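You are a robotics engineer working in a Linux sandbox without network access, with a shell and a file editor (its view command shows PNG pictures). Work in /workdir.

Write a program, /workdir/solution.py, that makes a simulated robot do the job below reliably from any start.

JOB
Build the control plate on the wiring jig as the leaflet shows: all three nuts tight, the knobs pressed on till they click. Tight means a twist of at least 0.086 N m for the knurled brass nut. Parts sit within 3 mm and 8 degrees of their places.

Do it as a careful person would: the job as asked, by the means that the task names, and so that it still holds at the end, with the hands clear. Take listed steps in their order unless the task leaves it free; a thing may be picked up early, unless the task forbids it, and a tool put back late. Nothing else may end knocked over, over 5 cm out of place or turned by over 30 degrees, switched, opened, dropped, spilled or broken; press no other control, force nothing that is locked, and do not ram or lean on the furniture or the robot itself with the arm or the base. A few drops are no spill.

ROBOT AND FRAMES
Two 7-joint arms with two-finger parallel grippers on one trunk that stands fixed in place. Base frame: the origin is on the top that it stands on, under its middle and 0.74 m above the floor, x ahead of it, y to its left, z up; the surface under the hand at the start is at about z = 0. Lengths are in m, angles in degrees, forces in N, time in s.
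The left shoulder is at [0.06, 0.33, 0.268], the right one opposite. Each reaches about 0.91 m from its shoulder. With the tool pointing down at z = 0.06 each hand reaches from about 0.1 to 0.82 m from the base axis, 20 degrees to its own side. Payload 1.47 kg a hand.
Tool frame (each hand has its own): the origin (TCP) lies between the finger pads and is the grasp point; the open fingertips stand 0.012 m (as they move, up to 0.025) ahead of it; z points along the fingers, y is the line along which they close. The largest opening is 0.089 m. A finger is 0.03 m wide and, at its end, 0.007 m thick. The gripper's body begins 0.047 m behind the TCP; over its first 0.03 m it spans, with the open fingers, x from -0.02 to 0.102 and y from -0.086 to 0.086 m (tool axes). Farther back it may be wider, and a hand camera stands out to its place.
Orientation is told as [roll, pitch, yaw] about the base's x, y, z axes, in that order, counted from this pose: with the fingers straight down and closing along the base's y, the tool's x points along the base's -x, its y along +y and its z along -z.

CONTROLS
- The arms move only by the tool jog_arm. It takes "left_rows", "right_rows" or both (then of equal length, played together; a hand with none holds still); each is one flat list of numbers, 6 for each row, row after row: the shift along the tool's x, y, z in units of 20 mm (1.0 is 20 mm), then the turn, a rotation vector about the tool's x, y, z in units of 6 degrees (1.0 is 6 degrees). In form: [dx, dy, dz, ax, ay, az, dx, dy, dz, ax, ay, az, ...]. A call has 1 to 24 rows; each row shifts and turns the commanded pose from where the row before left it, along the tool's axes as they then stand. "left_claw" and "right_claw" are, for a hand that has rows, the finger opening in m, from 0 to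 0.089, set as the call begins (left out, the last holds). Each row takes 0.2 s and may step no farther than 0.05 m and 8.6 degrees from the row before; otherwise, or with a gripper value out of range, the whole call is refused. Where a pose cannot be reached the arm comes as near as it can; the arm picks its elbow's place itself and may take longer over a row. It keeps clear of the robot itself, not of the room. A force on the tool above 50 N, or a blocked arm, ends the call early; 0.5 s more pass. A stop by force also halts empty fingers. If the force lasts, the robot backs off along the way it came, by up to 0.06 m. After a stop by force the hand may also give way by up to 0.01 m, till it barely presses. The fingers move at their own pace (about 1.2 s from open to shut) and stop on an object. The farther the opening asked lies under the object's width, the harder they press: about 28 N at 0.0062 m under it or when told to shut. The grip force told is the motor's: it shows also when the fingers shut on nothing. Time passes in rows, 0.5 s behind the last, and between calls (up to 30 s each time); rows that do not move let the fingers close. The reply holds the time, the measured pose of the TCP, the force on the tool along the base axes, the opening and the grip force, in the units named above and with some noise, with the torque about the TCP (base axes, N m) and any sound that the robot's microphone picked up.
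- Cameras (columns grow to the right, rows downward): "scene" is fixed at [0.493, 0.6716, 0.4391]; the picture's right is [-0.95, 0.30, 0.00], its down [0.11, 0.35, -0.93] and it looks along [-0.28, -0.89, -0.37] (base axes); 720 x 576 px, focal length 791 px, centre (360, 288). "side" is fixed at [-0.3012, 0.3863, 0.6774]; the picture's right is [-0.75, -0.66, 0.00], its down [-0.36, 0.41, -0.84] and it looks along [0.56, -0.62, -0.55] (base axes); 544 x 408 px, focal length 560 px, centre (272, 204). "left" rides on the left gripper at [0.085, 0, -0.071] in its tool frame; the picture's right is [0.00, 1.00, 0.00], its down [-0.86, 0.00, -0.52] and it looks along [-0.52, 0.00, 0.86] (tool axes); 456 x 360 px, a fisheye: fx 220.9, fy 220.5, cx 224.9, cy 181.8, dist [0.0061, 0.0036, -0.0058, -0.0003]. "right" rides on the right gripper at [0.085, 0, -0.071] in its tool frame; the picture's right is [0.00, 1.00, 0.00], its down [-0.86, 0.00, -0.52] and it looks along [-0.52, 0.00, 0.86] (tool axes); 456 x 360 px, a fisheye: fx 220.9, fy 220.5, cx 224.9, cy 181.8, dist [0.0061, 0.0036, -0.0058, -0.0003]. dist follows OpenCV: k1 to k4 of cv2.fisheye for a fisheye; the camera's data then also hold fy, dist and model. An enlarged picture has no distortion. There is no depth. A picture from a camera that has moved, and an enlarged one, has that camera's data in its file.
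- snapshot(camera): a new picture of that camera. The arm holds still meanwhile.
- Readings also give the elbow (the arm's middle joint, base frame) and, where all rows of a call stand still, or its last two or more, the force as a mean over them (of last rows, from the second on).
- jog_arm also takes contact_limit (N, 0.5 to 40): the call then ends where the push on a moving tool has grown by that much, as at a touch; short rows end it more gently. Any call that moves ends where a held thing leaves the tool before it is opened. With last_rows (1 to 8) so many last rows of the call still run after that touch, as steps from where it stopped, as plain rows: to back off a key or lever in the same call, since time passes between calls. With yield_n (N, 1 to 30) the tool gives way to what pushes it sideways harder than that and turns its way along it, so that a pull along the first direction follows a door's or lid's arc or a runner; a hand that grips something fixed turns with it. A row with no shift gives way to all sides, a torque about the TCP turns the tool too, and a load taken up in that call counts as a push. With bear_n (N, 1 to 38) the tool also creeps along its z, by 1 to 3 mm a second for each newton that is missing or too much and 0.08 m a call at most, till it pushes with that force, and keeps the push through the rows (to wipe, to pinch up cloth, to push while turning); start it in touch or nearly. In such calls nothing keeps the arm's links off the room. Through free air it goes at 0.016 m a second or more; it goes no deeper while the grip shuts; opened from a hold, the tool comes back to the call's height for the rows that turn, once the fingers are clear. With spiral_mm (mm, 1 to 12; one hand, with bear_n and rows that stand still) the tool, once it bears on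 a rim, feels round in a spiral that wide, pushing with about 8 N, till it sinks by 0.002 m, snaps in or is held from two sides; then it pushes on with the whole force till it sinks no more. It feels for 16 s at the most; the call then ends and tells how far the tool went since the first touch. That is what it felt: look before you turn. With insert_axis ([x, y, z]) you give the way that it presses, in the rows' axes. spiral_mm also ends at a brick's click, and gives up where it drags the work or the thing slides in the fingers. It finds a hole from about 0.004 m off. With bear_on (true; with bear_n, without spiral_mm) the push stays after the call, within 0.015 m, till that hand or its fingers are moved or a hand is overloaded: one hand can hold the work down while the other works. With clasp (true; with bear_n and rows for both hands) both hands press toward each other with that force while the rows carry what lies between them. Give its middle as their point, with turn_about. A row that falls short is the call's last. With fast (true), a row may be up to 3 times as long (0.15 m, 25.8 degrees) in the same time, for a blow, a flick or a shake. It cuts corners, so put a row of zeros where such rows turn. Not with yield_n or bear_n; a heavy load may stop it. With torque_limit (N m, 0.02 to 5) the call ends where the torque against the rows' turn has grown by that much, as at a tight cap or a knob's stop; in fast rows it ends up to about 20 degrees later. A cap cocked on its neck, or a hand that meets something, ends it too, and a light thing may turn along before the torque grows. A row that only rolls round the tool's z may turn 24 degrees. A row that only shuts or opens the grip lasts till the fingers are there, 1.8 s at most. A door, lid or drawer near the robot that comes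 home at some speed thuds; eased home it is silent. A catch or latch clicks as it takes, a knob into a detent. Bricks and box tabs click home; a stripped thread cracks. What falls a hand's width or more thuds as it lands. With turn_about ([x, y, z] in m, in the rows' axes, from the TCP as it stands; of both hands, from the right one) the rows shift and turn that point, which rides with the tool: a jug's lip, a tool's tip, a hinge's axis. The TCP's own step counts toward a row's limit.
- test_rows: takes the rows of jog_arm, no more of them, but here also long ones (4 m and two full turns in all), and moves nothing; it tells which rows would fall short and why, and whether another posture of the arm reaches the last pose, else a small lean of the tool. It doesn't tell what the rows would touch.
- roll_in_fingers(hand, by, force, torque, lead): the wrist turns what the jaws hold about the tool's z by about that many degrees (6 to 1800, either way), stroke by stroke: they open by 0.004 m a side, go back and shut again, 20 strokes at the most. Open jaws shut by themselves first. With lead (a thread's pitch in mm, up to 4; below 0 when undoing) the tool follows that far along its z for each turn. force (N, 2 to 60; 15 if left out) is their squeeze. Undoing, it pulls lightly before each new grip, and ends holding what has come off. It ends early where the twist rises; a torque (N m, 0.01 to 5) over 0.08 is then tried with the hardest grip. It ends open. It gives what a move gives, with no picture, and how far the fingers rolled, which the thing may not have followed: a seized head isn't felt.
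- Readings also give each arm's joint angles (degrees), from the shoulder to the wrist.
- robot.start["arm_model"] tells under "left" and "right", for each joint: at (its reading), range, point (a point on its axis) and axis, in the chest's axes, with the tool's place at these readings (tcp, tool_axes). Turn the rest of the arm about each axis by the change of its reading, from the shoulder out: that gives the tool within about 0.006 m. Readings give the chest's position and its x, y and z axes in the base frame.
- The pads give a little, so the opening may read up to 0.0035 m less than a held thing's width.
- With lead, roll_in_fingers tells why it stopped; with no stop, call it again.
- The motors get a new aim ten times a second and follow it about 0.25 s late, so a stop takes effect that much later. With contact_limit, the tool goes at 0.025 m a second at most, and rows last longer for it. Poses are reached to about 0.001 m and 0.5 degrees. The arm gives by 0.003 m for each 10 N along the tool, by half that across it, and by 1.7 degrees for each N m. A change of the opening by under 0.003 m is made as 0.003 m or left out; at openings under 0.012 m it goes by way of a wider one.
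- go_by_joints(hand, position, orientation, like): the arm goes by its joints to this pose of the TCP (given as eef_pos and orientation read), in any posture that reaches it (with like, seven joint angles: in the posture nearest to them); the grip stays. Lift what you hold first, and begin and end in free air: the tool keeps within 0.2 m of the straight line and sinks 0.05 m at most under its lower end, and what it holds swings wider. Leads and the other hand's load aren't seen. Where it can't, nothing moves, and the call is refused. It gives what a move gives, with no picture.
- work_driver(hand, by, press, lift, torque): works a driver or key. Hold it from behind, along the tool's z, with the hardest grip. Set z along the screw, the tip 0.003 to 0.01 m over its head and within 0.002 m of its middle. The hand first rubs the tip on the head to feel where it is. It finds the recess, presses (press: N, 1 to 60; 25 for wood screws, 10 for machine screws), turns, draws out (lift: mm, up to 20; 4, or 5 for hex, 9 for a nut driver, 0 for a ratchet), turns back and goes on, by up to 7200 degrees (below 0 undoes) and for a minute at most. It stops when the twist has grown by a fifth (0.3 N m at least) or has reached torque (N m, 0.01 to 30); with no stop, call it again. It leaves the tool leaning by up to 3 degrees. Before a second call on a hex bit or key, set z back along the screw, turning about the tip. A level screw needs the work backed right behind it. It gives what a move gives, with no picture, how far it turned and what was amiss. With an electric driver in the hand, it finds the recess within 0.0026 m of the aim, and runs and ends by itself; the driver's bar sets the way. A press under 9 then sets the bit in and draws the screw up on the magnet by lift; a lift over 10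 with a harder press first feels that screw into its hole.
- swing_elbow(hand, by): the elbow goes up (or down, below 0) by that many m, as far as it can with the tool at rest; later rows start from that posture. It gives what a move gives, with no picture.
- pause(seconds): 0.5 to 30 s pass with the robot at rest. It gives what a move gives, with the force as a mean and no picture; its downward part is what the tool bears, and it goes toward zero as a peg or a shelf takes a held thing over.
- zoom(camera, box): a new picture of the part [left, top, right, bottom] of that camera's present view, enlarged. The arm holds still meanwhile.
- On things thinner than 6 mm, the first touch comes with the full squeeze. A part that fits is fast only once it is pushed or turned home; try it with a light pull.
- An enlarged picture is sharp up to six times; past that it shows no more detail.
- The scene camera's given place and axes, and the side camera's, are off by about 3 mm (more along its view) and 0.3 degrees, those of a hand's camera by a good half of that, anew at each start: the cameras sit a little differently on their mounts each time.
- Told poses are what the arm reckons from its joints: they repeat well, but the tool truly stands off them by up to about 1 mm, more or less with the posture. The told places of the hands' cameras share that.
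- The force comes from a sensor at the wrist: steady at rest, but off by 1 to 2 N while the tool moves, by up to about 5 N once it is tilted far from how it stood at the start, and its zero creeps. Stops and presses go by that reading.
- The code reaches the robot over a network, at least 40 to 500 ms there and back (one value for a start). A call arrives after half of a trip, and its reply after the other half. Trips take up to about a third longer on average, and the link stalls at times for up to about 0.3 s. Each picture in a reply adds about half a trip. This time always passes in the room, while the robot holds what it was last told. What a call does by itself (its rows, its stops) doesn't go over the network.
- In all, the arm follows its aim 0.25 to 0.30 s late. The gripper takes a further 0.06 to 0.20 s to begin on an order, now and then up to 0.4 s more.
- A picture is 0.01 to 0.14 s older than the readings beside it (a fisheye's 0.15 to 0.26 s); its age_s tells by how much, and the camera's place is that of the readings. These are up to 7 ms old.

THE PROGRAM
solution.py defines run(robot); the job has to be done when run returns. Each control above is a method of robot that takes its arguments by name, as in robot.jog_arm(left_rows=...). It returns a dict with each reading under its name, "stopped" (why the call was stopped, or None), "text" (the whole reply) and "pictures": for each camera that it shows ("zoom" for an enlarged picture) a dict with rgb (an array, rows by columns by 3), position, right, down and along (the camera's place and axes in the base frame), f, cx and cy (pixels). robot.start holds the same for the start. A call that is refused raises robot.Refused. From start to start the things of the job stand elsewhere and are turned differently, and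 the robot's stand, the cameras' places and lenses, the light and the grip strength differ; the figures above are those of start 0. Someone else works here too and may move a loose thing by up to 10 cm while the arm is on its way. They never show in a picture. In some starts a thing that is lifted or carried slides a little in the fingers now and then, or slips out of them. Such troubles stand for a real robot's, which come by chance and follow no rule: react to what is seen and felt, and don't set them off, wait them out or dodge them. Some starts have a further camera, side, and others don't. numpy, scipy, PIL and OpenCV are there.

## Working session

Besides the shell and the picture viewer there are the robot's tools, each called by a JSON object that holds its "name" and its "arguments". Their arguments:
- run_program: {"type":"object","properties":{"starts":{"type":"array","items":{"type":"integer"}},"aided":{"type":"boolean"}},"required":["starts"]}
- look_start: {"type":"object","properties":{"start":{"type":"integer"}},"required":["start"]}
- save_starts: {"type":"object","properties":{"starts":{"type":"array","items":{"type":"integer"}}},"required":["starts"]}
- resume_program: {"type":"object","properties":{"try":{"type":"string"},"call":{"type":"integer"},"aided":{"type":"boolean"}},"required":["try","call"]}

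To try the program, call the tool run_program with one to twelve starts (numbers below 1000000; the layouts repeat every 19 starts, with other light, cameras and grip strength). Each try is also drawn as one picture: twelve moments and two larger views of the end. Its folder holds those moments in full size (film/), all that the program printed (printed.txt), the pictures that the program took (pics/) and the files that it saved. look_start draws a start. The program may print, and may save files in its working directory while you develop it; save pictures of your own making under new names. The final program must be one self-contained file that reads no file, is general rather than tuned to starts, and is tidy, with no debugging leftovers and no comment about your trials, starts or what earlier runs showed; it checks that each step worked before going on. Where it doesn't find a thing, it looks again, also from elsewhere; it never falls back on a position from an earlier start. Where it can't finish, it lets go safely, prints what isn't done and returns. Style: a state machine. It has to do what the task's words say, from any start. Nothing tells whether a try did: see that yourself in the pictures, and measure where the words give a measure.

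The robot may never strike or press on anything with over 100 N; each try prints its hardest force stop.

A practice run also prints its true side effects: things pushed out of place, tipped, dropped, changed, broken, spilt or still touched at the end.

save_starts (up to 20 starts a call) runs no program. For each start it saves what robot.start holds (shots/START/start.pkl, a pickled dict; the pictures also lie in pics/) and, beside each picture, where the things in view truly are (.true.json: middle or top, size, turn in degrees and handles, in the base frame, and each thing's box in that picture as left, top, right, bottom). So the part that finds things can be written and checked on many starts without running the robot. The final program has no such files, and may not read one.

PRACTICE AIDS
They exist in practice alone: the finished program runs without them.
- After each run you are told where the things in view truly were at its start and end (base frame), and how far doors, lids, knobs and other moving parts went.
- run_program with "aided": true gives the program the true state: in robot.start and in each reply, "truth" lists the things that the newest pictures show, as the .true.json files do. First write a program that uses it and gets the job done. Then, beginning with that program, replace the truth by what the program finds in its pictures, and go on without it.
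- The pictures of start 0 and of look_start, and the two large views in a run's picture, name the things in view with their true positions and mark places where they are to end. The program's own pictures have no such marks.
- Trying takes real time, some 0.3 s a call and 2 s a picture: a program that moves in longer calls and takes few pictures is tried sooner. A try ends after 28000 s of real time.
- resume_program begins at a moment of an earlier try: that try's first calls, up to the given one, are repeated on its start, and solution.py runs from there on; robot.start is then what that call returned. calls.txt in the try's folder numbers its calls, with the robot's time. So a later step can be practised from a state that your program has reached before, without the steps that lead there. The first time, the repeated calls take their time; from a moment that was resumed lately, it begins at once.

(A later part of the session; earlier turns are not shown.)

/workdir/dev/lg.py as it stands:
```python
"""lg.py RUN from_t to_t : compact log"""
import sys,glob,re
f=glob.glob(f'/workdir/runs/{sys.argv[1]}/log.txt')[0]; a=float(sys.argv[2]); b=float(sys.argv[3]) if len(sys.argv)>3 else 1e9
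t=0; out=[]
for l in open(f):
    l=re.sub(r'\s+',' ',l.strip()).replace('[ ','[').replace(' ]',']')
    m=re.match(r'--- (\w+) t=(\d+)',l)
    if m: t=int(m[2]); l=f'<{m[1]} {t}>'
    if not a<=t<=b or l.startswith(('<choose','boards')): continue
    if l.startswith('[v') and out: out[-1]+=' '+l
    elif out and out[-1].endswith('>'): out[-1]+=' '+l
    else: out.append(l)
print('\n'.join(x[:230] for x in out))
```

```bash
cd /workdir && F='^knob\|^nut\|^plate\|^pot \|^seated\|tilt 0$\|^grasp\|^width\|twist\|^grip\|^shaft'; echo === 7; python3 dev/lg.py 030_start7 330 520 | grep -v "$F" | cut -c1-150 | uniq | head -16; grep "^--- \(approach\|recover\)" runs/030_start7/log.txt | sed -n 9,14p; echo === 3; python3 dev/lg.py 030_start3 150 1130 | grep -v "^knob\|^nut\|tilt 0$\|^grasp\|^width\|twist\|^grip\|^shaft\|^<approach\|^<take " | cut -c1-140 | uniq | head -90
```

```text
=== 7
<approach 335> grasp left pot [359.9 21.2 38.9] yaw 120 tilt 0 open 19.0 cost 0.0
look pot upright [352.4 28.4 7.] moved [-7.5 7.2 -0.] yaw 144 floor 0.0 s0.74 [v013]
look pot upright [353.7 28.3 7.] moved [1.3 -0.2 0.] yaw 29 floor 0.0 s0.81 [v014]
look pot upright [352.9 27.6 7.] moved [-0.8 -0.6 0.] yaw 29 floor 0.0 s0.82 [v015]
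<take 358> at grasp off [0.5 -0.2 0.4]
<fit_pot 369> held [-0.6 -0.4 39.2] moved [-0.4 -0.5 0.] lean 0.7 yaw -180.0 s0.75 [v016]
lowered to 12.6 touch True off [0.2 -0.3]
<approach 396> grasp left pot [180.5 -191.9 38.9] yaw 30 tilt 0 open 19.0 cost 6.1
look pot lying [182.5 -182.5 13.] moved [2. 9.4 6.] yaw -105 floor 0.0 s0.01 [v018]
TROUBLE in approach: the pot is not at [180. -192. 7.]
<recover 401> seated? pot 0 off [-0.3 -0.4 -0.1] lean 0.4 yaw -1.1 s0.74 [v019]
<survey 414> <take_stock 455> plate upright [340.3 -189.9 15.2] yaw -6 floor 14.1 s0.93
<approach 455> grasp left pot [97.8 -191.1 44.6] yaw 225 tilt -22 open 19.0 cost 13.3
look pot upright [96.8 -191.2 7.] moved [-1.2 -0.3 0.] yaw -121 floor 0.0 s0.79 [v022]
move None [95.7 -194.7 85.8] [94.4 -195.3 86.2] 4
TROUBLE in approach: the left arm was stopped: it fell short
--- recover t=401 [-20  11  45]
--- approach t=455 [-34  30  93]
--- recover t=491 [-11  21  30]
--- recover t=492 [-11  21  30]
--- recover t=494 [-11  21  30]
--- recover t=496 [-11  21  30]
=== 3
<take_stock 153> plate upright [410.7 -25.5 15.2] yaw 23 floor 14.1 s0.89
pot upright [388.7 165.1 7.] yaw 115 floor 0.0 s0.71
pot upright [282.8 45.1 7.] yaw -63 floor 0.0 s0.68
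pot lying [217.7 215.4 12.1] yaw 71 floor 0.0 s0.61
truth control pot [0.215, 0.228, 0.011] 165.0 tilt 90
look pot upright [282.3 45.8 7.] moved [-0.5 0.7 -0.] yaw -100 floor 0.0 s0.84 [v005]
<fit_pot 177> held [-0.7 -0.6 39.1] moved [-0.8 -0.6 -0.] lean 1.1 yaw 179.1 s0.49 [v006]
lowered to 17.1 touch True off [0.1 -0.5]
spiral to 16.2 off [-3.7 1.] None
TROUBLE in fit_pot: the pot does not go into its pocket
<recover 208> <set_down 209> set down at [179.9 -80.8 0.1] lean 1 touch True
look pot upright [179.5 -82.2 7.] moved [-0.5 -1.3 0.] yaw 91 floor 0.0 s0.83 [v007]
look pot upright [179.8 -82.5 7.] moved [0.3 -0.3 -0.] yaw 91 floor 0.0 s0.78 [v008]
<fit_pot 245> held [-0.2 0.5 39.2] moved [-0.9 0.5 0.] lean 0.7 yaw -179.5 s0.86 [v009]
lowered to 13.0 touch True off [0. -0.]
seated? pot 0 off [0. -0.3 -0.] lean 0.4 yaw 0.2 s0.79 [v010]
look pot upright [388.4 164.8 7.] moved [-0.3 -0.3 0.] yaw 115 floor 0.0 s0.85 [v011]
<set_down 280> set down at [179.6 -79.7 0.1] lean 0 touch True
look pot upright [180.4 -81.8 7.] moved [0.8 -2. -0.] yaw -18 floor 0.0 s0.81 [v012]
<fit_pot 309> held [0.8 -0.8 39.3] moved [-0.1 -0.9 -0.] lean 1.5 yaw -179.6 s0.74 [v013]
lowered to 12.9 touch True off [-0.1 -0.3]
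seated? pot -1 off [0.9 -0.7 -0.] lean 0.2 yaw -1.0 s0.81 [v014]
seated? pot -1 off [-0. -0. -0.1] lean 0.3 yaw -1.2 s0.84 [v015]
truth control pot [0.215, 0.228, 0.011] 165.0 tilt 90
look pot lying [217.8 219.5 12.1] moved [0.1 4. -0.] yaw 71 floor 0.0 s0.58 [v016]
<set_down 382> set down at [181.2 -83.9 7.4] lean 30 touch True
look pot upright [188.7 -90.9 7.] moved [9.2 -10. -0.] yaw -149 floor 0.0 s0.67 [v017]
look pot upright [189.1 -90.6 7.] moved [0.4 0.3 -0.] yaw -150 floor 0.0 s0.82 [v018]
<fit_pot 436> DROP ('pot', 1) at [235.6 -100.7 94.] row 3/8
TROUBLE in fit_pot: test drop
<recover 440> seated? pot 0 off [1. 0.5 -0.] lean 0.4 yaw 0.6 s0.78 [v019]
seated? pot -1 off [0.5 -0.4 -0.] lean 0.3 yaw -1.3 s0.77 [v020]
seated? pot 1 off [-1.6 -0. 0.] lean 0.7 yaw -1.7 s0.30 [v021]
<survey 452> <take_stock 491> plate upright [410.9 -25.5 15.2] yaw 23 floor 14.1 s0.88
pot upright [232.7 -69.2 7.] yaw -180 floor 0.0 s0.69
look pot upright [232.1 -68.7 7.] moved [-0.6 0.4 0.] yaw -180 floor 0.0 s0.84 [v022]
<fit_pot 512> held [-1.3 -0.9 39.2] moved [-1.3 -0.8 -0.] lean 2.5 yaw 179.4 s0.75 [v023]
lowered to 13.2 touch True off [0. -0.8]
seated? pot 1 off [-1.3 -0.4 -0.] lean 0.4 yaw -0.2 s0.82 [v024]
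seated? pot 1 off [-0.3 0.7 -0.1] lean 0.2 yaw -0.3 s0.83 [v025]
look plate upright [410. -25.3 15.2] moved [-0.8 0.1 -0.] yaw 23 floor 14.1 s0.89 [v026]
<fit_plate 572> DROP ('plate', 0) at [357.6 -48.1 84.] row 2/6
TROUBLE in fit_plate: test drop
<recover 577> seated? pot 0 off [0.1 1. -0.1] lean 0.3 yaw 0.9 s0.83 [v027]
seated? pot -1 off [0. 0. -0.1] lean 0.4 yaw -1.2 s0.83 [v028]
seated? pot 1 off [-0.3 0.5 -0.1] lean 0.1 yaw -0.4 s0.81 [v029]
seated? plate 0 off [-3.4 0.6 0.] lean 0.1 yaw -3.9 s0.15 [v030]
<survey 592> <take_stock 633> plate upright [379.1 -37.6 15.2] yaw 13 floor 14.1 s0.91
truth control plate [0.378, -0.037, 0.018] -77.0 tilt 11
look plate upright [378.1 -37.9 17.7] moved [-1.1 -0.3 2.4] yaw 13 floor 0.0 s0.80 [v031]
<fit_plate 660> held [-12.5 -0. 14.5] moved [-0. -0.3 0.3] lean 12.2 yaw 0.6 s0.73 [v032]
<set_down 663> set down at [378.1 -38.4 16.] lean 12 touch True
truth control plate [0.378, -0.038, 0.019] -77.0 tilt 12
look plate upright [378. -38.7 18.2] moved [-0.3 -0.4 2.9] yaw 13 floor 0.0 s0.80 [v033]
<fit_plate 689> held [-12.1 0.4 15.6] moved [-0.3 0.1 0.7] lean 12.6 yaw 0.5 s0.73 [v034]
<set_down 693> set down at [378.2 -38.3 16.2] lean 13 touch True
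truth control plate [0.378, -0.037, 0.019] -77.0 tilt 12
look plate upright [378.2 -38.6 18.1] moved [-0.2 -0.3 2.9] yaw 13 floor 0.0 s0.80 [v035]
<fit_plate 718> held [-13.5 0.2 15.1] moved [-1.3 -0. 1.] lean 12.5 yaw 0.7 s0.78 [v036]
<set_down 721> set down at [378.5 -38. 15.9] lean 12 touch False
truth control plate [0.379, -0.038, 0.019] -77.0 tilt 12
look plate upright [378.6 -39.2 17.2] moved [-0.1 -1.3 1.9] yaw 13 floor 0.0 s0.79 [v037]
<fit_plate 746> held [-8.6 0.2 17.6] moved [-0.6 -0. 0.7] lean 9.1 yaw 0.4 s0.68 [v038]
<set_down 749> set down at [378.2 -37.9 15.7] lean 9 touch False
truth control plate [0.378, -0.037, 0.019] -77.0 tilt 10
look plate upright [378.3 -38.2 17.3] moved [-0.1 -0.3 2.1] yaw 13 floor 0.0 s0.82 [v039]
<fit_plate 772> held [-13.3 0.2 17.6] moved [-1.1 0. 0.7] lean 7.6 yaw -0.1 s0.72 [v040]
lowered to 39.2 touch False off [0.2 -0.2]
lowered to 32.2 touch True off [-0. 0.]
spiral to 31.0 off [-3. 1.9] None
TROUBLE in fit_plate: the plate does not go down over the pots
<recover 802> <set_down 804> set down at [379.2 -38. 15.7] lean 8 touch True
truth control plate [0.38, -0.038, 0.019] -78.0 tilt 12
look plate upright [379.5 -39.1 17.9] moved [0.1 -1.1 2.7] yaw 13 floor 0.0 s0.81 [v041]
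<fit_plate 830> held [-4.2 0.4 18.1] moved [-0.3 0.2 0.6] lean 11.7 yaw 0.2 s0.78 [v042]
<set_down 833> set down at [379.5 -37.9 16.1] lean 12 touch True
truth control plate [0.38, -0.037, 0.019] -78.0 tilt 12
look plate upright [379.7 -38.2 17.4] moved [0. -0.3 2.2] yaw 13 floor 0.0 s0.80 [v043]
<fit_plate 860> held [-4.7 0.3 17.6] moved [-0.4 0.1 0.7] lean 8.9 yaw 0.0 s0.67 [v044]
lowered to 43.6 touch True off [0.8 -0.9]
spiral to 33.8 off [1.1 -1.2] stopped in row 3 (left hand): it sank and bears again, or is held from two sides; the commanded pose is now th
lowered to 31.7 touch True off [-0.7 -0.8]
spiral to 30.6 off [-2.4 0.1] stopped in row 3 (left hand): it sank and bears again, or is held from two sides; the commanded pose is now th
TROUBLE in fit_plate: the plate does not go down over the pots
<recover 886> <set_down 888> set down at [379.6 -38.4 37.9] lean 9 touch True
look plate upright [387.3 -36.7 15.3] moved [7.5 1.7 0.] yaw 15 floor 14.1 s0.85 [v045]
<fit_plate 907> held [-0.4 -0.1 24.1] moved [-0.4 -0.1 0.6] lean 0.4 yaw 0.1 s0.76 [v046]
lowered to 39.9 touch False off [0. 0.1]
lowered to 36.4 touch True off [0.2 -0.7]
spiral to 26.8 off [0.6 -0.5] stopped in row 3 (left hand): it sank and bears again, or is held from two sides; the commanded pose is now th
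```

```bash
cd /workdir; ls; wc -l src/*.py; cat build.sh
```

```text
__pycache__
build.sh
dev
exp
pics
runs
shots
solution.py
src
start0
view
   51 src/10_head.py
   30 src/15_debug.py
  264 src/20_arm.py
  176 src/25_shapes.py
  152 src/30_picture.py
  157 src/40_survey.py
  304 src/50_bench.py
  232 src/60_plan.py
  453 src/70_job.py
 1819 total
#!/bin/sh
# usage: build.sh [experiment file appended at the end]
cd /workdir; cat src/*.py $1 > solution.py; python3 -m py_compile solution.py
```

```bash
cd /workdir; cat src/10_head.py src/15_debug.py src/20_arm.py
```

```text
"""Builds the control plate on the wiring jig: pots, plate, nuts, knobs.

The left hand does the assembly and finds everything with its own camera; the
right hand only fetches what the left cannot reach.  Lengths are in mm, angles
in degrees, forces in N, all in the base frame unless a name says otherwise.
"""
from dataclasses import dataclass, field, replace
from functools import lru_cache
from itertools import product

import cv2
import numpy as np
from scipy.spatial.transform import Rotation

UP = np.array([0.0, 0.0, 1.0])


class Trouble(Exception):
    """A step did not work out; the state machine decides what comes next."""


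def turn(axis, degrees):
    return Rotation.from_euler(axis, degrees, degrees=True).as_matrix()


def swivel(vector):
    """The rotation matrix of a rotation vector in radians."""
    return Rotation.from_rotvec(vector).as_matrix()


def bearing(vector):
    return float(np.degrees(np.arctan2(vector[1], vector[0])))


def level(degrees):
    """The level unit vector with this bearing."""
    return np.array([np.cos(np.radians(degrees)), np.sin(np.radians(degrees)), 0.0])


def wrap(degrees, period=360.0):
    return (degrees + period / 2) % period - period / 2


def apart(a, b):
    """The distance of two points, seen from above."""
    return float(np.hypot(a[0] - b[0], a[1] - b[1]))


def at_height(point, z):
    return np.array([point[0], point[1], z], float)

np.set_printoptions(precision=1, suppress=True, linewidth=200) #D
SHOWN = [0] #D
def log(*words): #D
    with open("log.txt", "a") as f: print(*words, file=f) #D
def show(picture, tag, *bodies, others=()): #D
    im = picture.rgb[..., ::-1].copy(); SHOWN[0] += 1 #D
    for b in bodies: #D
        for a in picture.outline(b, others)[1]: cv2.circle(im, (int(a[0] * 16), int(a[1] * 16)), 12, (0, 255, 0), -1, cv2.LINE_AA, 4) #D
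    cv2.imwrite(f"v{SHOWN[0]:03d}_{tag}.jpg", im); log(f"      [v{SHOWN[0]:03d}]") #D
def log_bench(b): #D
    for t in b.loose: log(f"  {t.kind} {t.posture} {t.middle} yaw {t.body.yaw:.0f} floor {t.floor} s{t.score:.2f}") #D
    log("  boards", [(x.p[:2].round().tolist(), (2 * x.shape.boxes[0][1][:2]).round().tolist()) for x in b.boards], "leaflets", [(x.p[:2].round().tolist(), round(x.yaw), round(x.shape.boxes[0][1][1])) for x in b.leaflets]) #D
import sys; sys.path.insert(0, "/workdir/dev"); import snap #D
def truth(job, word, near=None, out=log): #D
    if "truth" in job.robot.start: #D
        for t in job.robot.snapshot(camera=job.arm.name)["truth"] + job.robot.snapshot(camera="scene")["truth"]: #D
            if word in t["name"] and (near is None or apart(1000 * np.array(t["centre"]), near) < 60): out("  truth", t["name"], t["centre"], t["yaw"], "tilt", t["tilt"]) #D
DROPS, DROPPED = {}, set() #D
def drop_test(job, height, yaw): #D
    key, arm = (job.thing.kind, job.slot), job.arm #D
    rng = np.random.default_rng(int(1000 * abs(job.bench.jig.p[1])) + int(10 * arm.readings["clock"])) #D
    if key in DROPPED or not DROPS: return #D
    DROPPED.add(key) #D
    if rng.random() > DROPS[key[0]]: return #D
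    way = find_way(arm, job.bench, Pose(at_height(job.bench.pocket(job.slot, 0), height), yaw), lowest=height) #D
    steps = arm.path(way, 36); k = int(rng.integers(1, min(len(steps), 16))) #D
    arm.jog(arm.rows(steps[:k])); w = arm.opening #D
    stop = arm.jog(arm.rows(steps[k:k + 3] or steps[-1:]) + [STILL] * 2, w + 5) #D
    log(f"DROP {key} at {steps[k].p} row {k}/{len(steps)}"); arm.grip(w - 10 if w > 10 else 0) #D
    raise Trouble("test drop") #D

# ------------------------------------------------------------------ the arms

SHOULDER = {"left": np.array([60.0, 330.0, 268.0]), "right": np.array([60.0, -330.0, 268.0])}
FINGERS_DOWN = np.diag([-1.0, 1.0, -1.0])
CAMERA_PLACE = np.array([85.0, 0.0, -71.0])
GIVE = np.array([0.15, 0.15, 0.3])      # mm by which the arm yields to a newton, across and along the fingers
STILL = np.zeros(6)             # a row that does not move
TIP = 25.4                      # how far the fingertips stand ahead of the TCP when nearly shut


def tip_ahead(opening):
    return float(np.interp(opening, [0, 10, 20, 30, 40, 60, 89], [24.7, 25.3, 25.5, 25.1, 24.5, 21.5, 12.4]))


@dataclass
class Pose:
    """A TCP pose with level jaws: the yaw, then a tilt about the closing line."""
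    p: np.ndarray
    yaw: float
    tilt: float = 0.0

    @property
    def R(self):
        return turn("z", self.yaw) @ turn("y", self.tilt) @ FINGERS_DOWN

    def shifted(self, by):
        return replace(self, p=self.p + by)

    def at_height(self, z):
        return replace(self, p=at_height(self.p, z))

    @staticmethod
    def placing(tool_point, point, yaw, tilt=0.0):
        """The pose that puts a point given in tool axes at a point of the room."""
        pose = Pose(np.asarray(point, float), yaw, tilt)
        return pose.shifted(-pose.R @ tool_point)


class Arm:
    """One arm with its gripper and camera; it keeps track of the commanded pose."""

    def __init__(self, robot, name, readings):
        self.robot, self.name, self.readings = robot, name, readings
        self.shoulder = SHOULDER[name]
        camera = robot.start["pictures"][name]
        self.lens = {key: camera[key] for key in ("f", "cx", "cy", "dist")}
        self.view_size = np.array(camera["rgb"].shape[1::-1], float)
        self.camera_place = (1000 * np.array(camera["position"]) - self.p) @ self.R
        self.camera_axes = np.array([camera[axis] for axis in ("right", "down", "along")]) @ self.R
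        self.mount = np.zeros(6)    # camera's error: shift (mm) and turn (rad) in its own axes
        self.heard = []
        self.resync()

    def read(self, what):
        return np.array(self.readings[f"{self.name}_{what}"], float)

    @property
    def p(self):
        return 1000 * self.read("eef_pos")

    @property
    def R(self):
        return turn("xyz", self.read("orientation")) @ FINGERS_DOWN

    @property
    def opening(self):
        return 1000 * float(self.read("width"))

    @property
    def squeezing(self):
        return float(self.read("finger_force")) > 8 and self.opening > 2.5

    @property
    def pose(self):
        """The commanded pose, its yaw counted the way that the wrist is wound."""
        p, R = self.aim
        yaw = bearing(R[:, 1]) - 90
        wrist = self.read("joint angles")[6] * (1 if self.name == "left" else -1)
        wound = bearing(p - self.shoulder) + 180 + wrist
        tilt = np.degrees(np.arctan2(R[2, 0], -R[2, 2]))
        return Pose(p.copy(), wound + wrap(yaw - wound), float(tilt))

    def resync(self):
        self.aim = (self.p, self.R)

    def call(self, control, **arguments):
        """Runs a control that moves this arm; returns the reply."""
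        reply = getattr(self.robot, control)(**arguments)
        self.readings.update(reply)
        self.heard += [line for line in reply["text"].splitlines() if line.startswith("heard")]
        return reply

    def winding(self, pose):
        """The pose's yaw from the arm's heading; the wrist allows 5 to 355."""
        return (pose.yaw - bearing(pose.p - self.shoulder)) % 360

    def path(self, poses, step, turn_step=7.0):
        """Small steps through the poses, turning the way that the wrist allows."""
        steps, last = [], self.pose
        for pose in poses:
            yaw = bearing(pose.p - self.shoulder) + self.winding(pose)
            angle = np.hypot(yaw - last.yaw, pose.tilt - last.tilt)
            count = int(np.ceil(max(np.linalg.norm(pose.p - last.p) / step, angle / turn_step, 1)))
            steps += [Pose(last.p + k * (pose.p - last.p), last.yaw + k * (yaw - last.yaw),
                           last.tilt + k * (pose.tilt - last.tilt)) for k in np.arange(1, count + 1) / count]
            last = steps[-1]
        return steps

    def rows(self, steps):
        rows, (p, R) = [], self.aim
        for pose in steps:
            spin = Rotation.from_matrix(R.T @ pose.R).as_rotvec(degrees=True)
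            rows.append(np.r_[R.T @ (pose.p - p) / 20, spin / 6])
            p, R = pose.p, pose.R
        return rows

    def shifts(self, way, step):
        """Rows that shift the tool this way without turning it."""
        count = max(1, int(np.ceil(np.linalg.norm(way) / step)))
        return [np.r_[self.aim[1].T @ way / count / 20, 0, 0, 0]] * count

    def astray(self, mm, degrees):
        """Whether the tool is farther than this from the commanded pose."""
        p, R = self.aim
        return np.linalg.norm(p - self.p) > mm or np.degrees(Rotation.from_matrix(R.T @ self.R).magnitude()) > degrees

    def may_reach(self, pose):
        """A quick guess whether the pose is within the arm's span and the wrist's range."""
        flange = pose.p - 247 * pose.R[:, 2]
        outward = level(bearing(flange - self.shoulder))
        across = outward - pose.R[:, 2] * (outward @ pose.R[:, 2])
        wrist = flange - 76 * across / max(np.linalg.norm(across), 1e-6) - self.shoulder
        return 125 < np.hypot(*wrist[:2]) and np.linalg.norm(wrist) < 640 and 15 < self.winding(pose) < 345

    def reaches(self, *poses):
        """Whether the arm can go through these poses, clear of the robot itself."""
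        rows = self.rows(self.path(poses, 400, 60))
        try:
            reply = self.robot.test_rows(**{f"{self.name}_rows": np.ravel(rows).tolist()})
        except self.robot.Refused:
            return False
        return reply["text"].startswith("every row is in reach")

    def jog(self, rows, opening=None, **options):
        """Plays up to 24 rows; returns why they were stopped, or None."""
        if opening is not None:
            options[f"{self.name}_claw"] = opening / 1000
        stop = self.call("jog_arm", **{f"{self.name}_rows": np.ravel(rows).tolist()}, **options)["stopped"]
        start, R = self.aim
        p = start
        for row in rows:
            p, R = p + 20 * R @ row[:3], R @ swivel(np.radians(6 * row[3:]))
        if stop and "on the row's line" in stop:
            way = (p - start) / max(np.linalg.norm(p - start), 1e-9)
            p = start + way * (way @ (self.p - start))
        self.aim = (p, R)
        if stop and "on the row's line" not in stop:
            self.resync()
        return stop

    def move(self, *poses, step=36.0, opening=None):
        """Goes through the poses in free air."""
        steps, mends = self.path(poses, step), 0
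        while steps:
            stop = self.jog(self.rows(steps[:23]) + [STILL], opening)
            steps = steps[23:]
            if stop or self.astray(12, 4) or mends > 3:
                log("move", stop, self.p, self.aim[0], mends) #D
                self.resync()
                raise Trouble(f"the {self.name} arm was stopped: {stop or 'it fell short'}")
            if self.astray(1.8, 0.7):
                self.resync()
                mends += not steps
                steps = self.path(steps[:1] or poses[-1:], step) + steps[1:]

    def grip(self, opening):
        self.jog([STILL], opening)

    def raise_elbow(self):
        self.call("swing_elbow", hand=self.name, by=0.3)

    def look(self, points):
        """An enlarged picture that takes in these points of the room, once the arm is at rest."""
        self.call("pause", seconds=0.5)
        q = ((np.asarray(points, float) - self.p) @ self.R - self.camera_place) @ self.camera_axes.T
        off_axis = np.maximum(np.hypot(q[:, 0], q[:, 1]), 1e-9)
        angle = np.arctan2(off_axis, q[:, 2])
        radius = angle * (1 + np.polyval(np.r_[self.lens["dist"][::-1], 0], angle ** 2))
        pixels = [self.lens["cx"], self.lens["cy"]] + self.lens["f"] * q[:, :2] * (radius / off_axis)[:, None]
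        size = self.view_size
        half = np.clip(np.ptp(pixels, axis=0).max() / 2, size[0] / 12, size[1] / 2)
        middle = np.clip((pixels.min(0) + pixels.max(0)) / 2, half, size - half)
        reply = self.robot.zoom(camera=self.name, box=np.r_[middle - half, middle + half].tolist())
        return Picture(reply["pictures"]["zoom"], self)

    def look_at(self, point, radius):
        return self.look(np.asarray(point) + radius * np.r_[np.eye(3), -np.eye(3)])

    def settle(self, pose, within=0.3, tries=5):
        """Goes to the pose and trims away what the joints' friction leaves of the way."""
        aim = pose
        for _ in range(tries):
            self.move(aim)
            miss = self.p - pose.p
            if np.hypot(*miss[:2]) < within:
                break
            aim = aim.shifted(-0.6 * miss)

    def feel(self, way, limit=3.0, step=2.5):
        """Goes this way slowly; tells whether it touched something."""
        rows = self.shifts(way, step)
        for first in range(0, len(rows), 24):
            stop = self.jog(rows[first:first + 24], contact_limit=limit)
            if stop and "as much as was asked" not in stop:
                raise Trouble(f"the {self.name} arm was stopped: {stop}")
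            if stop:
                return True
        return False

    def bear(self, force, **options):
        """Pushes along the fingers with this force; with spiral_mm it feels for a hole meanwhile."""
        self.jog([STILL] * 3, bear_n=force, **options)
        self.resync()

    def push(self, forces, done):
        """From a touch, presses straight down with each force in turn till done() holds, and lets off again.

        Each step also steers out the sideways force that comes of the arm's give.
        """
        touch = self.aim[0]
        for force in forces:
            if done():
                break
            miss = force * UP - self.read("force")
            stop = self.jog(self.shifts(-np.clip(GIVE * miss, -2, 2), 2) + [STILL] * 2)
            log(f"  pushed {force} {self.p - touch} aim {self.aim[0] - touch} {self.read('force')} {self.heard} {stop}") #D
            if stop:
                break
        self.jog(self.shifts(touch + 3 * UP - self.aim[0], 4) + [STILL])

    def twist(self, degrees, step, **options):
        """Rolls the tool about the fingers' line; tells whether a torque stopped it."""
        count = max(1, int(np.ceil(abs(degrees) / step)))
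        before = self.pose.yaw #D
        stop = self.jog([np.array([0, 0, 0, 0, 0, degrees / count / 6])] * count + [STILL], **options)
        log(f"   twist {degrees} -> {before - self.pose.yaw:.0f} F {self.read('force')} T {1000 * self.read('ft_torque')} off {self.p - self.aim[0]} {stop}") #D
        if stop and "torque" not in stop:
            raise Trouble(f"the {self.name} arm was stopped: {stop}")
        return bool(stop)

    def rise(self, height):
        """Goes straight up from wherever the tool is, also out of a push."""
        self.jog(self.shifts(height * UP, max(10, height / 20)) + [STILL])
        if self.astray(1.8, 0.7):
            self.resync()

    def in_hand(self, body):
        """A body of the room, told in the tool's axes."""
        return Body(body.shape, (body.p - self.p) @ self.R, self.R.T @ body.R)

    def in_room(self, held):
        return Body(held.shape, self.p + self.R @ held.p, self.R @ held.R)
```

```bash
cd /workdir; cat src/25_shapes.py src/30_picture.py
```

```text
# ------------------------------------------------------------------ the parts' shapes

PITCH = 45.0                    # from pocket to pocket, and from hole to hole
JIG_TOP, POCKET_FLOOR = 22.0, 13.0
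POT_FACE, BUSHING_TOP, SHAFT_TOP = 13.7, 23.5, 33.5     # above the pot's bottom
PLATE_THICK, REST_TOP = 2.3, 14.1
NUT_HEIGHT, NUT_ON_PEG, BOARD_TOP = 6.0, 21.0, 14.0
KNOB_RADIUS, KNOB_HEIGHT = 9.35, 18.0
PLATE_DOWN = POCKET_FLOOR + POT_FACE
NUT_DOWN, NUT_LANDED = 29.3, 34.5           # heights of a nut's bottom: tight, and on the first thread
KNOB_DOWN, KNOB_LANDED = 37.0, 38.2         # heights of a knob's bottom: clicked, and just put on
SLOTS = (0, -1, 1)              # the pockets, in pitches from the middle one


def corners(half_x, half_y, bottom, top):
    return np.array(list(product((-half_x, half_x), (-half_y, half_y), (bottom, top))), float)


def ring(radius, z, centre=(0, 0), arc=(0, 360), count=32):
    """Points on a level circle, each with its tangent."""
    a = np.radians(arc[0] + (np.arange(count) + 0.5) * (arc[1] - arc[0]) / count)
    c, s = np.cos(a), np.sin(a)
    return np.c_[centre[0] + radius * c, centre[1] + radius * s, z + 0 * a, -s, c, 0 * a]


def line(a, b, count=8):
    a, b = np.array(a, float), np.array(b, float)
    along = (np.arange(count)[:, None] + 0.5) / count
    return np.c_[a + along * (b - a), np.tile((b - a) / np.linalg.norm(b - a), (count, 1))]


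def enters_box(start, way, low, high):
    """Whether each ray passes through the box."""
    way = np.where(abs(way) < 1e-9, 1e-9, way)
    t0, t1 = (np.array(low) - start) / way, (np.array(high) - start) / way
    return np.maximum(np.minimum(t0, t1).max(1), 0) < np.maximum(t0, t1).min(1)


def enters_cylinder(start, way, radius, bottom, top):
    rise = np.where(abs(way[:, 2]) < 1e-9, 1e-9, way[:, 2])
    t0, t1 = (bottom - start[:, 2]) / rise, (top - start[:, 2]) / rise
    first, last = np.maximum(np.minimum(t0, t1), 0), np.maximum(t0, t1)
    nearest = -(start[:, :2] * way[:, :2]).sum(1) / np.maximum((way[:, :2] ** 2).sum(1), 1e-9)
    closest = start[:, :2] + np.clip(nearest, first, last)[:, None] * way[:, :2]
    return (first < last) & (np.hypot(*closest.T) < radius)


def flanks(band, eye):
    """The two contour lines of a band (radius, z, radius, z) about the z axis, seen from the eye."""
    r0, z0, r1, z1 = band
    cosine = (r0 + (r1 - r0) / (z1 - z0) * (eye[2] - z0)) / max(np.hypot(*eye[:2]), 1e-6)
    if abs(cosine) > 0.9:
        return []
    count = int(np.ceil(np.hypot(r1 - r0, z1 - z0) / 1.4))
    ways = [level(bearing(eye) + side * np.degrees(np.arccos(cosine))) for side in (-1, 1)]
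    return [line(at_height(r0 * way, z0), at_height(r1 * way, z1), count) for way in ways]


@dataclass(eq=False)
class Shape:
    """The edges of a part in its own axes, and the solids that it is made of."""
    edges: list = field(default_factory=list)
    bands: list = field(default_factory=list)           # round walls, seen by their contours
    cylinders: list = field(default_factory=list)       # radius, bottom, top, about the z axis
    boxes: list = field(default_factory=list)           # low corner, high corner

    def outline(self, eye):
        """The edge points and tangents that are seen from the eye."""
        edges = np.concatenate(self.edges + [side for band in self.bands for side in flanks(band, eye)])
        seen = ~self.hides(edges[:, :3], eye)
        return edges[seen, :3], edges[seen, 3:]

    def distance(self, points):
        """How far each point is from the solids."""
        radius, z = np.hypot(points[..., 0], points[..., 1]), points[..., 2]
        gaps = [np.hypot(np.maximum(radius - r, 0), np.maximum(np.maximum(bottom - z, z - top), 0))
                for r, bottom, top in self.cylinders]
        gaps += [np.linalg.norm(points - np.clip(points, low, high), axis=-1) for low, high in self.boxes]
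        return np.min(gaps, axis=0)

    def hides(self, points, eye, skin=0.15):
        hidden = np.zeros(len(points), bool)
        for radius, bottom, top in self.cylinders:
            hidden |= enters_cylinder(points, eye - points, radius - skin, bottom + skin, top - skin)
        for low, high in self.boxes:
            hidden |= enters_box(points, eye - points, np.add(low, skin), np.subtract(high, skin))
        return hidden


def jig_shape():
    """The origin lies on the top, in the middle pocket; the slots point along x."""
    edges = []
    for y in (-PITCH, 0, PITCH):
        edges += [ring(12.6, -0.7, (0, y), (47, 313), 24), line([24.9, y - 7.6, -0.7], [24.9, y + 7.6, -0.7], 5)]
        edges += [line([10.5, y + side, -0.7], [24, y + side, -0.7], 4) for side in (-8.65, 8.65)]
    for side in (-1, 1):
        edges += [line([38 * side, -92, 0], [38 * side, 92, 0], 24),
                  line([-32, 99.5 * side, 0], [32, 99.5 * side, 0], 10)]
        edges += [ring(3.6, 0.3, (26 * side, y), count=10) for y in (-88, 88)]
    return Shape(edges, boxes=[([-38, -99.5, -JIG_TOP], [38, 99.5, -0.7])])


def pot_shape(lugs=True):
    """The origin lies in the middle of the bottom; the lugs point along x."""
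    edges = [ring(12.0, 0.2), ring(12.2, 10.0), ring(12.2, 11.5), ring(11.2, POT_FACE),
             ring(4.5, POT_FACE, count=12), ring(4.5, BUSHING_TOP, count=12), ring(2.3, SHAFT_TOP, count=10)]
    cylinders = [(12.0, 0, 10), (12.2, 10, 11.5), (11.2, 11.5, POT_FACE),
                 (4.5, POT_FACE, BUSHING_TOP), (3.0, BUSHING_TOP, SHAFT_TOP - 0.6)]
    bands = [(12.0, 1, 12.0, 9), (4.5, 14.7, 4.5, 22.5), (3.0, 24.5, 3.0, 32)]
    if not lugs:
        return Shape(edges, bands, cylinders)
    edges += [line([10.5, y, 11.5], [16.5, y, 11.5], 5) for y in (-8, 8)] + [line([16.5, -8, 11.5], [16.5, 8, 11.5])]
    for y in (-6, 0, 6):
        edges.append(line([22, y - 1.75, 5.3], [22, y + 1.75, 5.3], 3))
        edges += [line([17, y + side, 5.3], [22, y + side, 5.3], 3) for side in (-1.75, 1.75)]
    return Shape(edges, bands, cylinders, [([0, -8, 10], [16.5, 8, 11.5]), ([14, -7.7, 4.8], [22, 7.7, 5.3])])


def plate_shape():
    """The origin lies under the middle hole; the plate's length runs along y."""
    z = PLATE_THICK
    edges = [ring(5.0, z, (0, y), count=16) for y in (-PITCH, 0, PITCH)]
    for side in (-1, 1):
        edges += [ring(1.9, z, (0, 74 * side), count=6), ring(17, z, (0, 66 * side), (0, 180 * side), 14),
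                  line([17 * side, -66, z], [17 * side, 66, z], 30)]
    return Shape(edges, boxes=[([-17, -70, 0], [17, 70, z]), ([-11, -79, 0], [11, 79, z])])


JIG, POT, POT_BODY, PLATE = jig_shape(), pot_shape(), pot_shape(lugs=False), plate_shape()
NUT = Shape([ring(7.97, NUT_HEIGHT), ring(4.81, NUT_HEIGHT, count=24), ring(8.1, 0), ring(4.81, 0, count=24)],
            [(8.15, 0.5, 8.15, 5.5)], [(7.9, 0, NUT_HEIGHT)])
KNOB = Shape([ring(9.15, 0), ring(3.3, 0), ring(8.8, 16.2)],
             [(KNOB_RADIUS, 0.5, KNOB_RADIUS, 13.5), (8.5, 16.35, 5.5, 17.5), (5.5, 17.5, 0.5, 18.3)],
             [(KNOB_RADIUS, 0.3, 13.5), (8.8, 0, 16.2), (5.5, 16.2, 17.5)])
STEM = Shape([ring(4.5, BUSHING_TOP, count=16), ring(2.3, SHAFT_TOP, count=12), ring(5.0, 16.2, count=16)],
             [(4.5, 17, 4.5, 22.5), (3.0, 24.5, 3.0, 32)], [(4.5, 16.2, BUSHING_TOP), (3.0, BUSHING_TOP, SHAFT_TOP - 0.6)])
SHAFT = Shape([ring(2.3, SHAFT_TOP, count=16)], [(3.0, 28.5, 3.0, 32.5)], [(3.0, BUSHING_TOP, SHAFT_TOP - 0.6)])
STEM_WITH_NUT = Shape([ring(7.97, 22.6), ring(4.81, 22.6), ring(2.3, SHAFT_TOP, count=12)],
                      [(3.0, 24.5, 3.0, 32)], [(7.9, 16.6, 22.6), (3.0, BUSHING_TOP, SHAFT_TOP - 0.6)])
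PEG = Shape(cylinders=[(4.5, 0, 26)])
REST = Shape(boxes=[([-28, y - 7, -REST_TOP], [28, y + 7, 0]) for y in (-55, 55)] + [([-6, -55, -REST_TOP], [6, 55, 0])])


@dataclass
class Body:
    """A shape at a place."""
    shape: Shape
    p: np.ndarray
    R: np.ndarray = field(default_factory=lambda: np.eye(3))

    @property
    def yaw(self):
        return bearing(self.R[:, 0])

    @property
    def lean(self):
        return float(np.degrees(np.arccos(np.clip(self.R[2, 2], -1, 1))))

    def turned(self, degrees):
        return replace(self, R=self.R @ turn("z", degrees))

    def point(self, own):
        return self.p + np.asarray(own, float) @ self.R.T

    def own(self, point):
        return (np.asarray(point, float) - self.p) @ self.R

    def distance(self, points):
        return self.shape.distance(self.own(points))

    def lowest(self):
        rims = [ring(radius, z)[:, :3] for radius, *ends in self.shape.cylinders for z in ends]
        rims += [np.array(list(product(*zip(*box))), float) for box in self.shape.boxes]
        return self.point(np.concatenate(rims))[:, 2].min()


# ------------------------------------------------------------------ pictures

def direction_maps(slope_a, slope_b, slack):
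    """For each of eight directions, how clear an edge across it lies within some pixels of each pixel."""
    across = [np.linalg.norm(slope_a * np.float32(np.cos(a)) + slope_b * np.float32(np.sin(a)), axis=2)
              for a in np.arange(8) * np.pi / 8]
    disc = cv2.getStructuringElement(cv2.MORPH_ELLIPSE, (2 * int(slack / 2) + 1,) * 2)
    maps = [np.clip((across[k] - across[k - 4] - 0.008) / 0.05, 0, 1) for k in range(8)]
    return np.array([cv2.GaussianBlur(cv2.dilate(one, disc), (0, 0), max(slack / 2, 0.6)) for one in maps])


def direction_of(normals):
    return np.round(np.arctan2(normals[:, 1], normals[:, 0]) * 8 / np.pi).astype(int) % 8


class Picture:
    """A pinhole picture from a hand's camera, and the fitting of shapes to its edges."""

    def __init__(self, shot, arm):
        self.rgb, self.arm, self.opening = shot["rgb"], arm, arm.opening
        self.f, self.centre = shot["f"], np.array([shot["cx"], shot["cy"]]) - 0.5
        self.told_eye = 1000 * np.array(shot["position"])
        self.told_axes = np.array([shot["right"], shot["down"], shot["along"]])
        self.tool_axes = self.told_axes.T @ arm.camera_axes
        self.tcp = self.told_eye - self.tool_axes @ arm.camera_place
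        self.size = np.array(self.rgb.shape[1::-1])
        logs = np.log(cv2.GaussianBlur(self.rgb.astype(np.float32), (0, 0), 1.0) + 25)
        self.slopes = cv2.Sobel(logs, -1, 1, 0) / 8, cv2.Sobel(logs, -1, 0, 1) / 8

    @property
    def eye(self):
        return self.told_eye + self.arm.mount[:3] @ self.told_axes

    @property
    def axes(self):
        return swivel(self.arm.mount[3:]) @ self.told_axes

    def project(self, points):
        q = (points - self.eye) @ self.axes.T
        return self.centre + self.f * q[..., :2] / np.maximum(q[..., 2:], 1.0)

    def pixels_per_mm(self, point):
        return self.f / float((point - self.eye) @ self.axes[2])

    def along_ray(self, point, z):
        """The point at height z that looks to be where this one is."""
        return self.eye + (point - self.eye) * (z - self.eye[2]) / (point[2] - self.eye[2])

    def shows(self, points):
        """Whether the points lie in the picture and are not behind the fingers."""
        pixels = self.project(points)
        shown = ((pixels > 3) & (pixels < self.size - 4)).all(1)
        start, eye = (points - self.tcp) @ self.tool_axes, (self.eye - self.tcp) @ self.tool_axes
        inner, tip = self.opening / 2 - 0.3, tip_ahead(self.opening) + 0.7
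        for side in (-1, 1):
            for thick, end in ((9.5, tip), (14, tip - 20), (36, tip - 42)):
                y = sorted([side * inner, side * (inner + thick)])
                shown &= ~enters_box(start, eye - start, [-16, y[0], -60], [16, y[1], end])
        return shown

    def outline(self, body, others=()):
        """The body's visible edge points, their pixels and the edges' normals in the picture."""
        points, tangents = body.shape.outline(body.own(self.eye))
        points, tangents = body.point(points), tangents @ body.R.T
        seen = self.shows(points)
        for other in others:
            seen &= ~other.shape.hides(other.own(points), other.own(self.eye), skin=-0.5)
        points, pixels = points[seen], self.project(points[seen])
        along = self.project(points + 0.1 * tangents[seen]) - pixels
        along /= np.maximum(np.linalg.norm(along, axis=1, keepdims=True), 1e-9)
        return points, pixels, along[:, ::-1] * [-1, 1]

    def sample(self, image, pixels, mode=cv2.INTER_LINEAR):
        return cv2.remap(image, np.ascontiguousarray(pixels, np.float32), None, mode)

    def edges_near(self, pixels, normals, reach, scale):
        """For each pixel, the offset of the likeliest edge along its normal, and its clearness.

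        The slopes are averaged over a millimetre of the edge, which quiets the picture's grain.
        """
        steps = np.arange(-reach - 0.5, reach + 0.6, 0.5)
        track = pixels[:, None] + steps[None, :, None] * normals[:, None]
        along = scale * normals[:, None, ::-1] * [1, -1]
        across = sum(self.sample(self.slopes[k], track + mm * along, cv2.INTER_CUBIC) * normals[:, k, None, None]
                     for k in (0, 1) for mm in (-0.6, -0.3, 0, 0.3, 0.6))
        across = np.linalg.norm(across, axis=2) / 5
        before, here, after = across[:, :-2], across[:, 1:-1], across[:, 2:]
        peaks = np.where((here >= before) & (here >= after), here, 0)
        best = np.argmax(np.sqrt(peaks) * np.exp(-0.7 * (steps[1:-1] / reach) ** 2), axis=1)
        at = np.arange(len(best)), best
        nudge = 0.25 * (after[at] - before[at]) / np.maximum(2 * here[at] - before[at] - after[at], 1e-6)
        return steps[1:-1][best] + np.clip(nudge, -0.25, 0.25), np.clip((peaks[at] - 0.015) / 0.035, 0, 1)

    def support(self, body, others=()):
        """The share of the body's visible outline that lies on edges of the picture."""
        points, pixels, normals = self.outline(body, others)
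        if len(points) < 12:
            return 0.0
        scale = self.pixels_per_mm(body.p)
        slack = max(1.0, 0.3 * scale)
        offsets, clearness = self.edges_near(pixels, normals, 2 * slack, scale)
        return float(np.mean(clearness * np.exp(-0.5 * (offsets / slack) ** 2)))

    def search(self, bodies, radius, step=1.0, others=()):
        """The best of these bodies, each tried at level shifts up to the radius, and its score."""
        grid = np.arange(-int(radius / step), int(radius / step) + 1) * step
        shifts = np.array([[x, y, 0] for x in grid for y in grid if np.hypot(x, y) <= radius])
        maps = direction_maps(*self.slopes, step * self.pixels_per_mm(bodies[0].p))
        best, best_score = bodies[0], 0.0
        for body in bodies:
            points, _, normals = self.outline(body, others)
            if len(points) < 12:
                continue
            pixels = np.clip(np.round(self.project(points + shifts[:, None])), 0, self.size - 1).astype(int)
            scores = maps[direction_of(normals), pixels[..., 1], pixels[..., 0]].mean(1)
            if scores.max() > best_score:
                best, best_score = replace(body, p=body.p + shifts[scores.argmax()]), float(scores.max())
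        return best, best_score


def fit(pictures, body, doubt, reach=1.5, others=(), mount_doubt=np.zeros(6), axes=np.eye(3)):
    """Draws a body onto the pictures' edges.

    doubt says how far it may be off: three shifts (mm) and three turns (degrees) along the
    given axes.  With mount_doubt, the camera's mount is corrected as well.
    """
    arm = pictures[0].arm
    scale = np.r_[doubt[:3], np.radians(doubt[3:]), mount_doubt[:3], np.radians(mount_doubt[3:])]
    gone = np.zeros(12)
    for window in np.geomspace(reach, 0.3, 9):
        normal_matrix, pull = np.eye(12), -gone
        for picture in pictures:
            points, pixels, normals = picture.outline(body, others)
            if not len(points):
                continue
            span = max(1.5, window * picture.pixels_per_mm(body.p))
            offsets, clearness = picture.edges_near(pixels, normals, span, picture.pixels_per_mm(body.p))
            q = (points - picture.eye) @ picture.axes.T
            by_q = picture.f / q[:, 2:] * np.c_[normals, -(normals * q[:, :2]).sum(1) / q[:, 2]]
            by_point = by_q @ picture.axes
            J = np.c_[by_point @ axes, np.cross(points - body.p, by_point) @ axes, -by_q, np.cross(q, by_q)] * scale
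            weight = clearness / (1 + (offsets / (0.35 * span)) ** 2) / 2.0 ** 2
            normal_matrix = normal_matrix + J.T @ (J * weight[:, None])
            pull = pull + J.T @ (weight * offsets)
        change = np.linalg.solve(normal_matrix, pull)
        gone += change
        change *= scale
        body = replace(body, p=body.p + axes @ change[:3], R=swivel(axes @ change[3:6]) @ body.R)
        arm.mount = arm.mount + change[6:]
    return body
```

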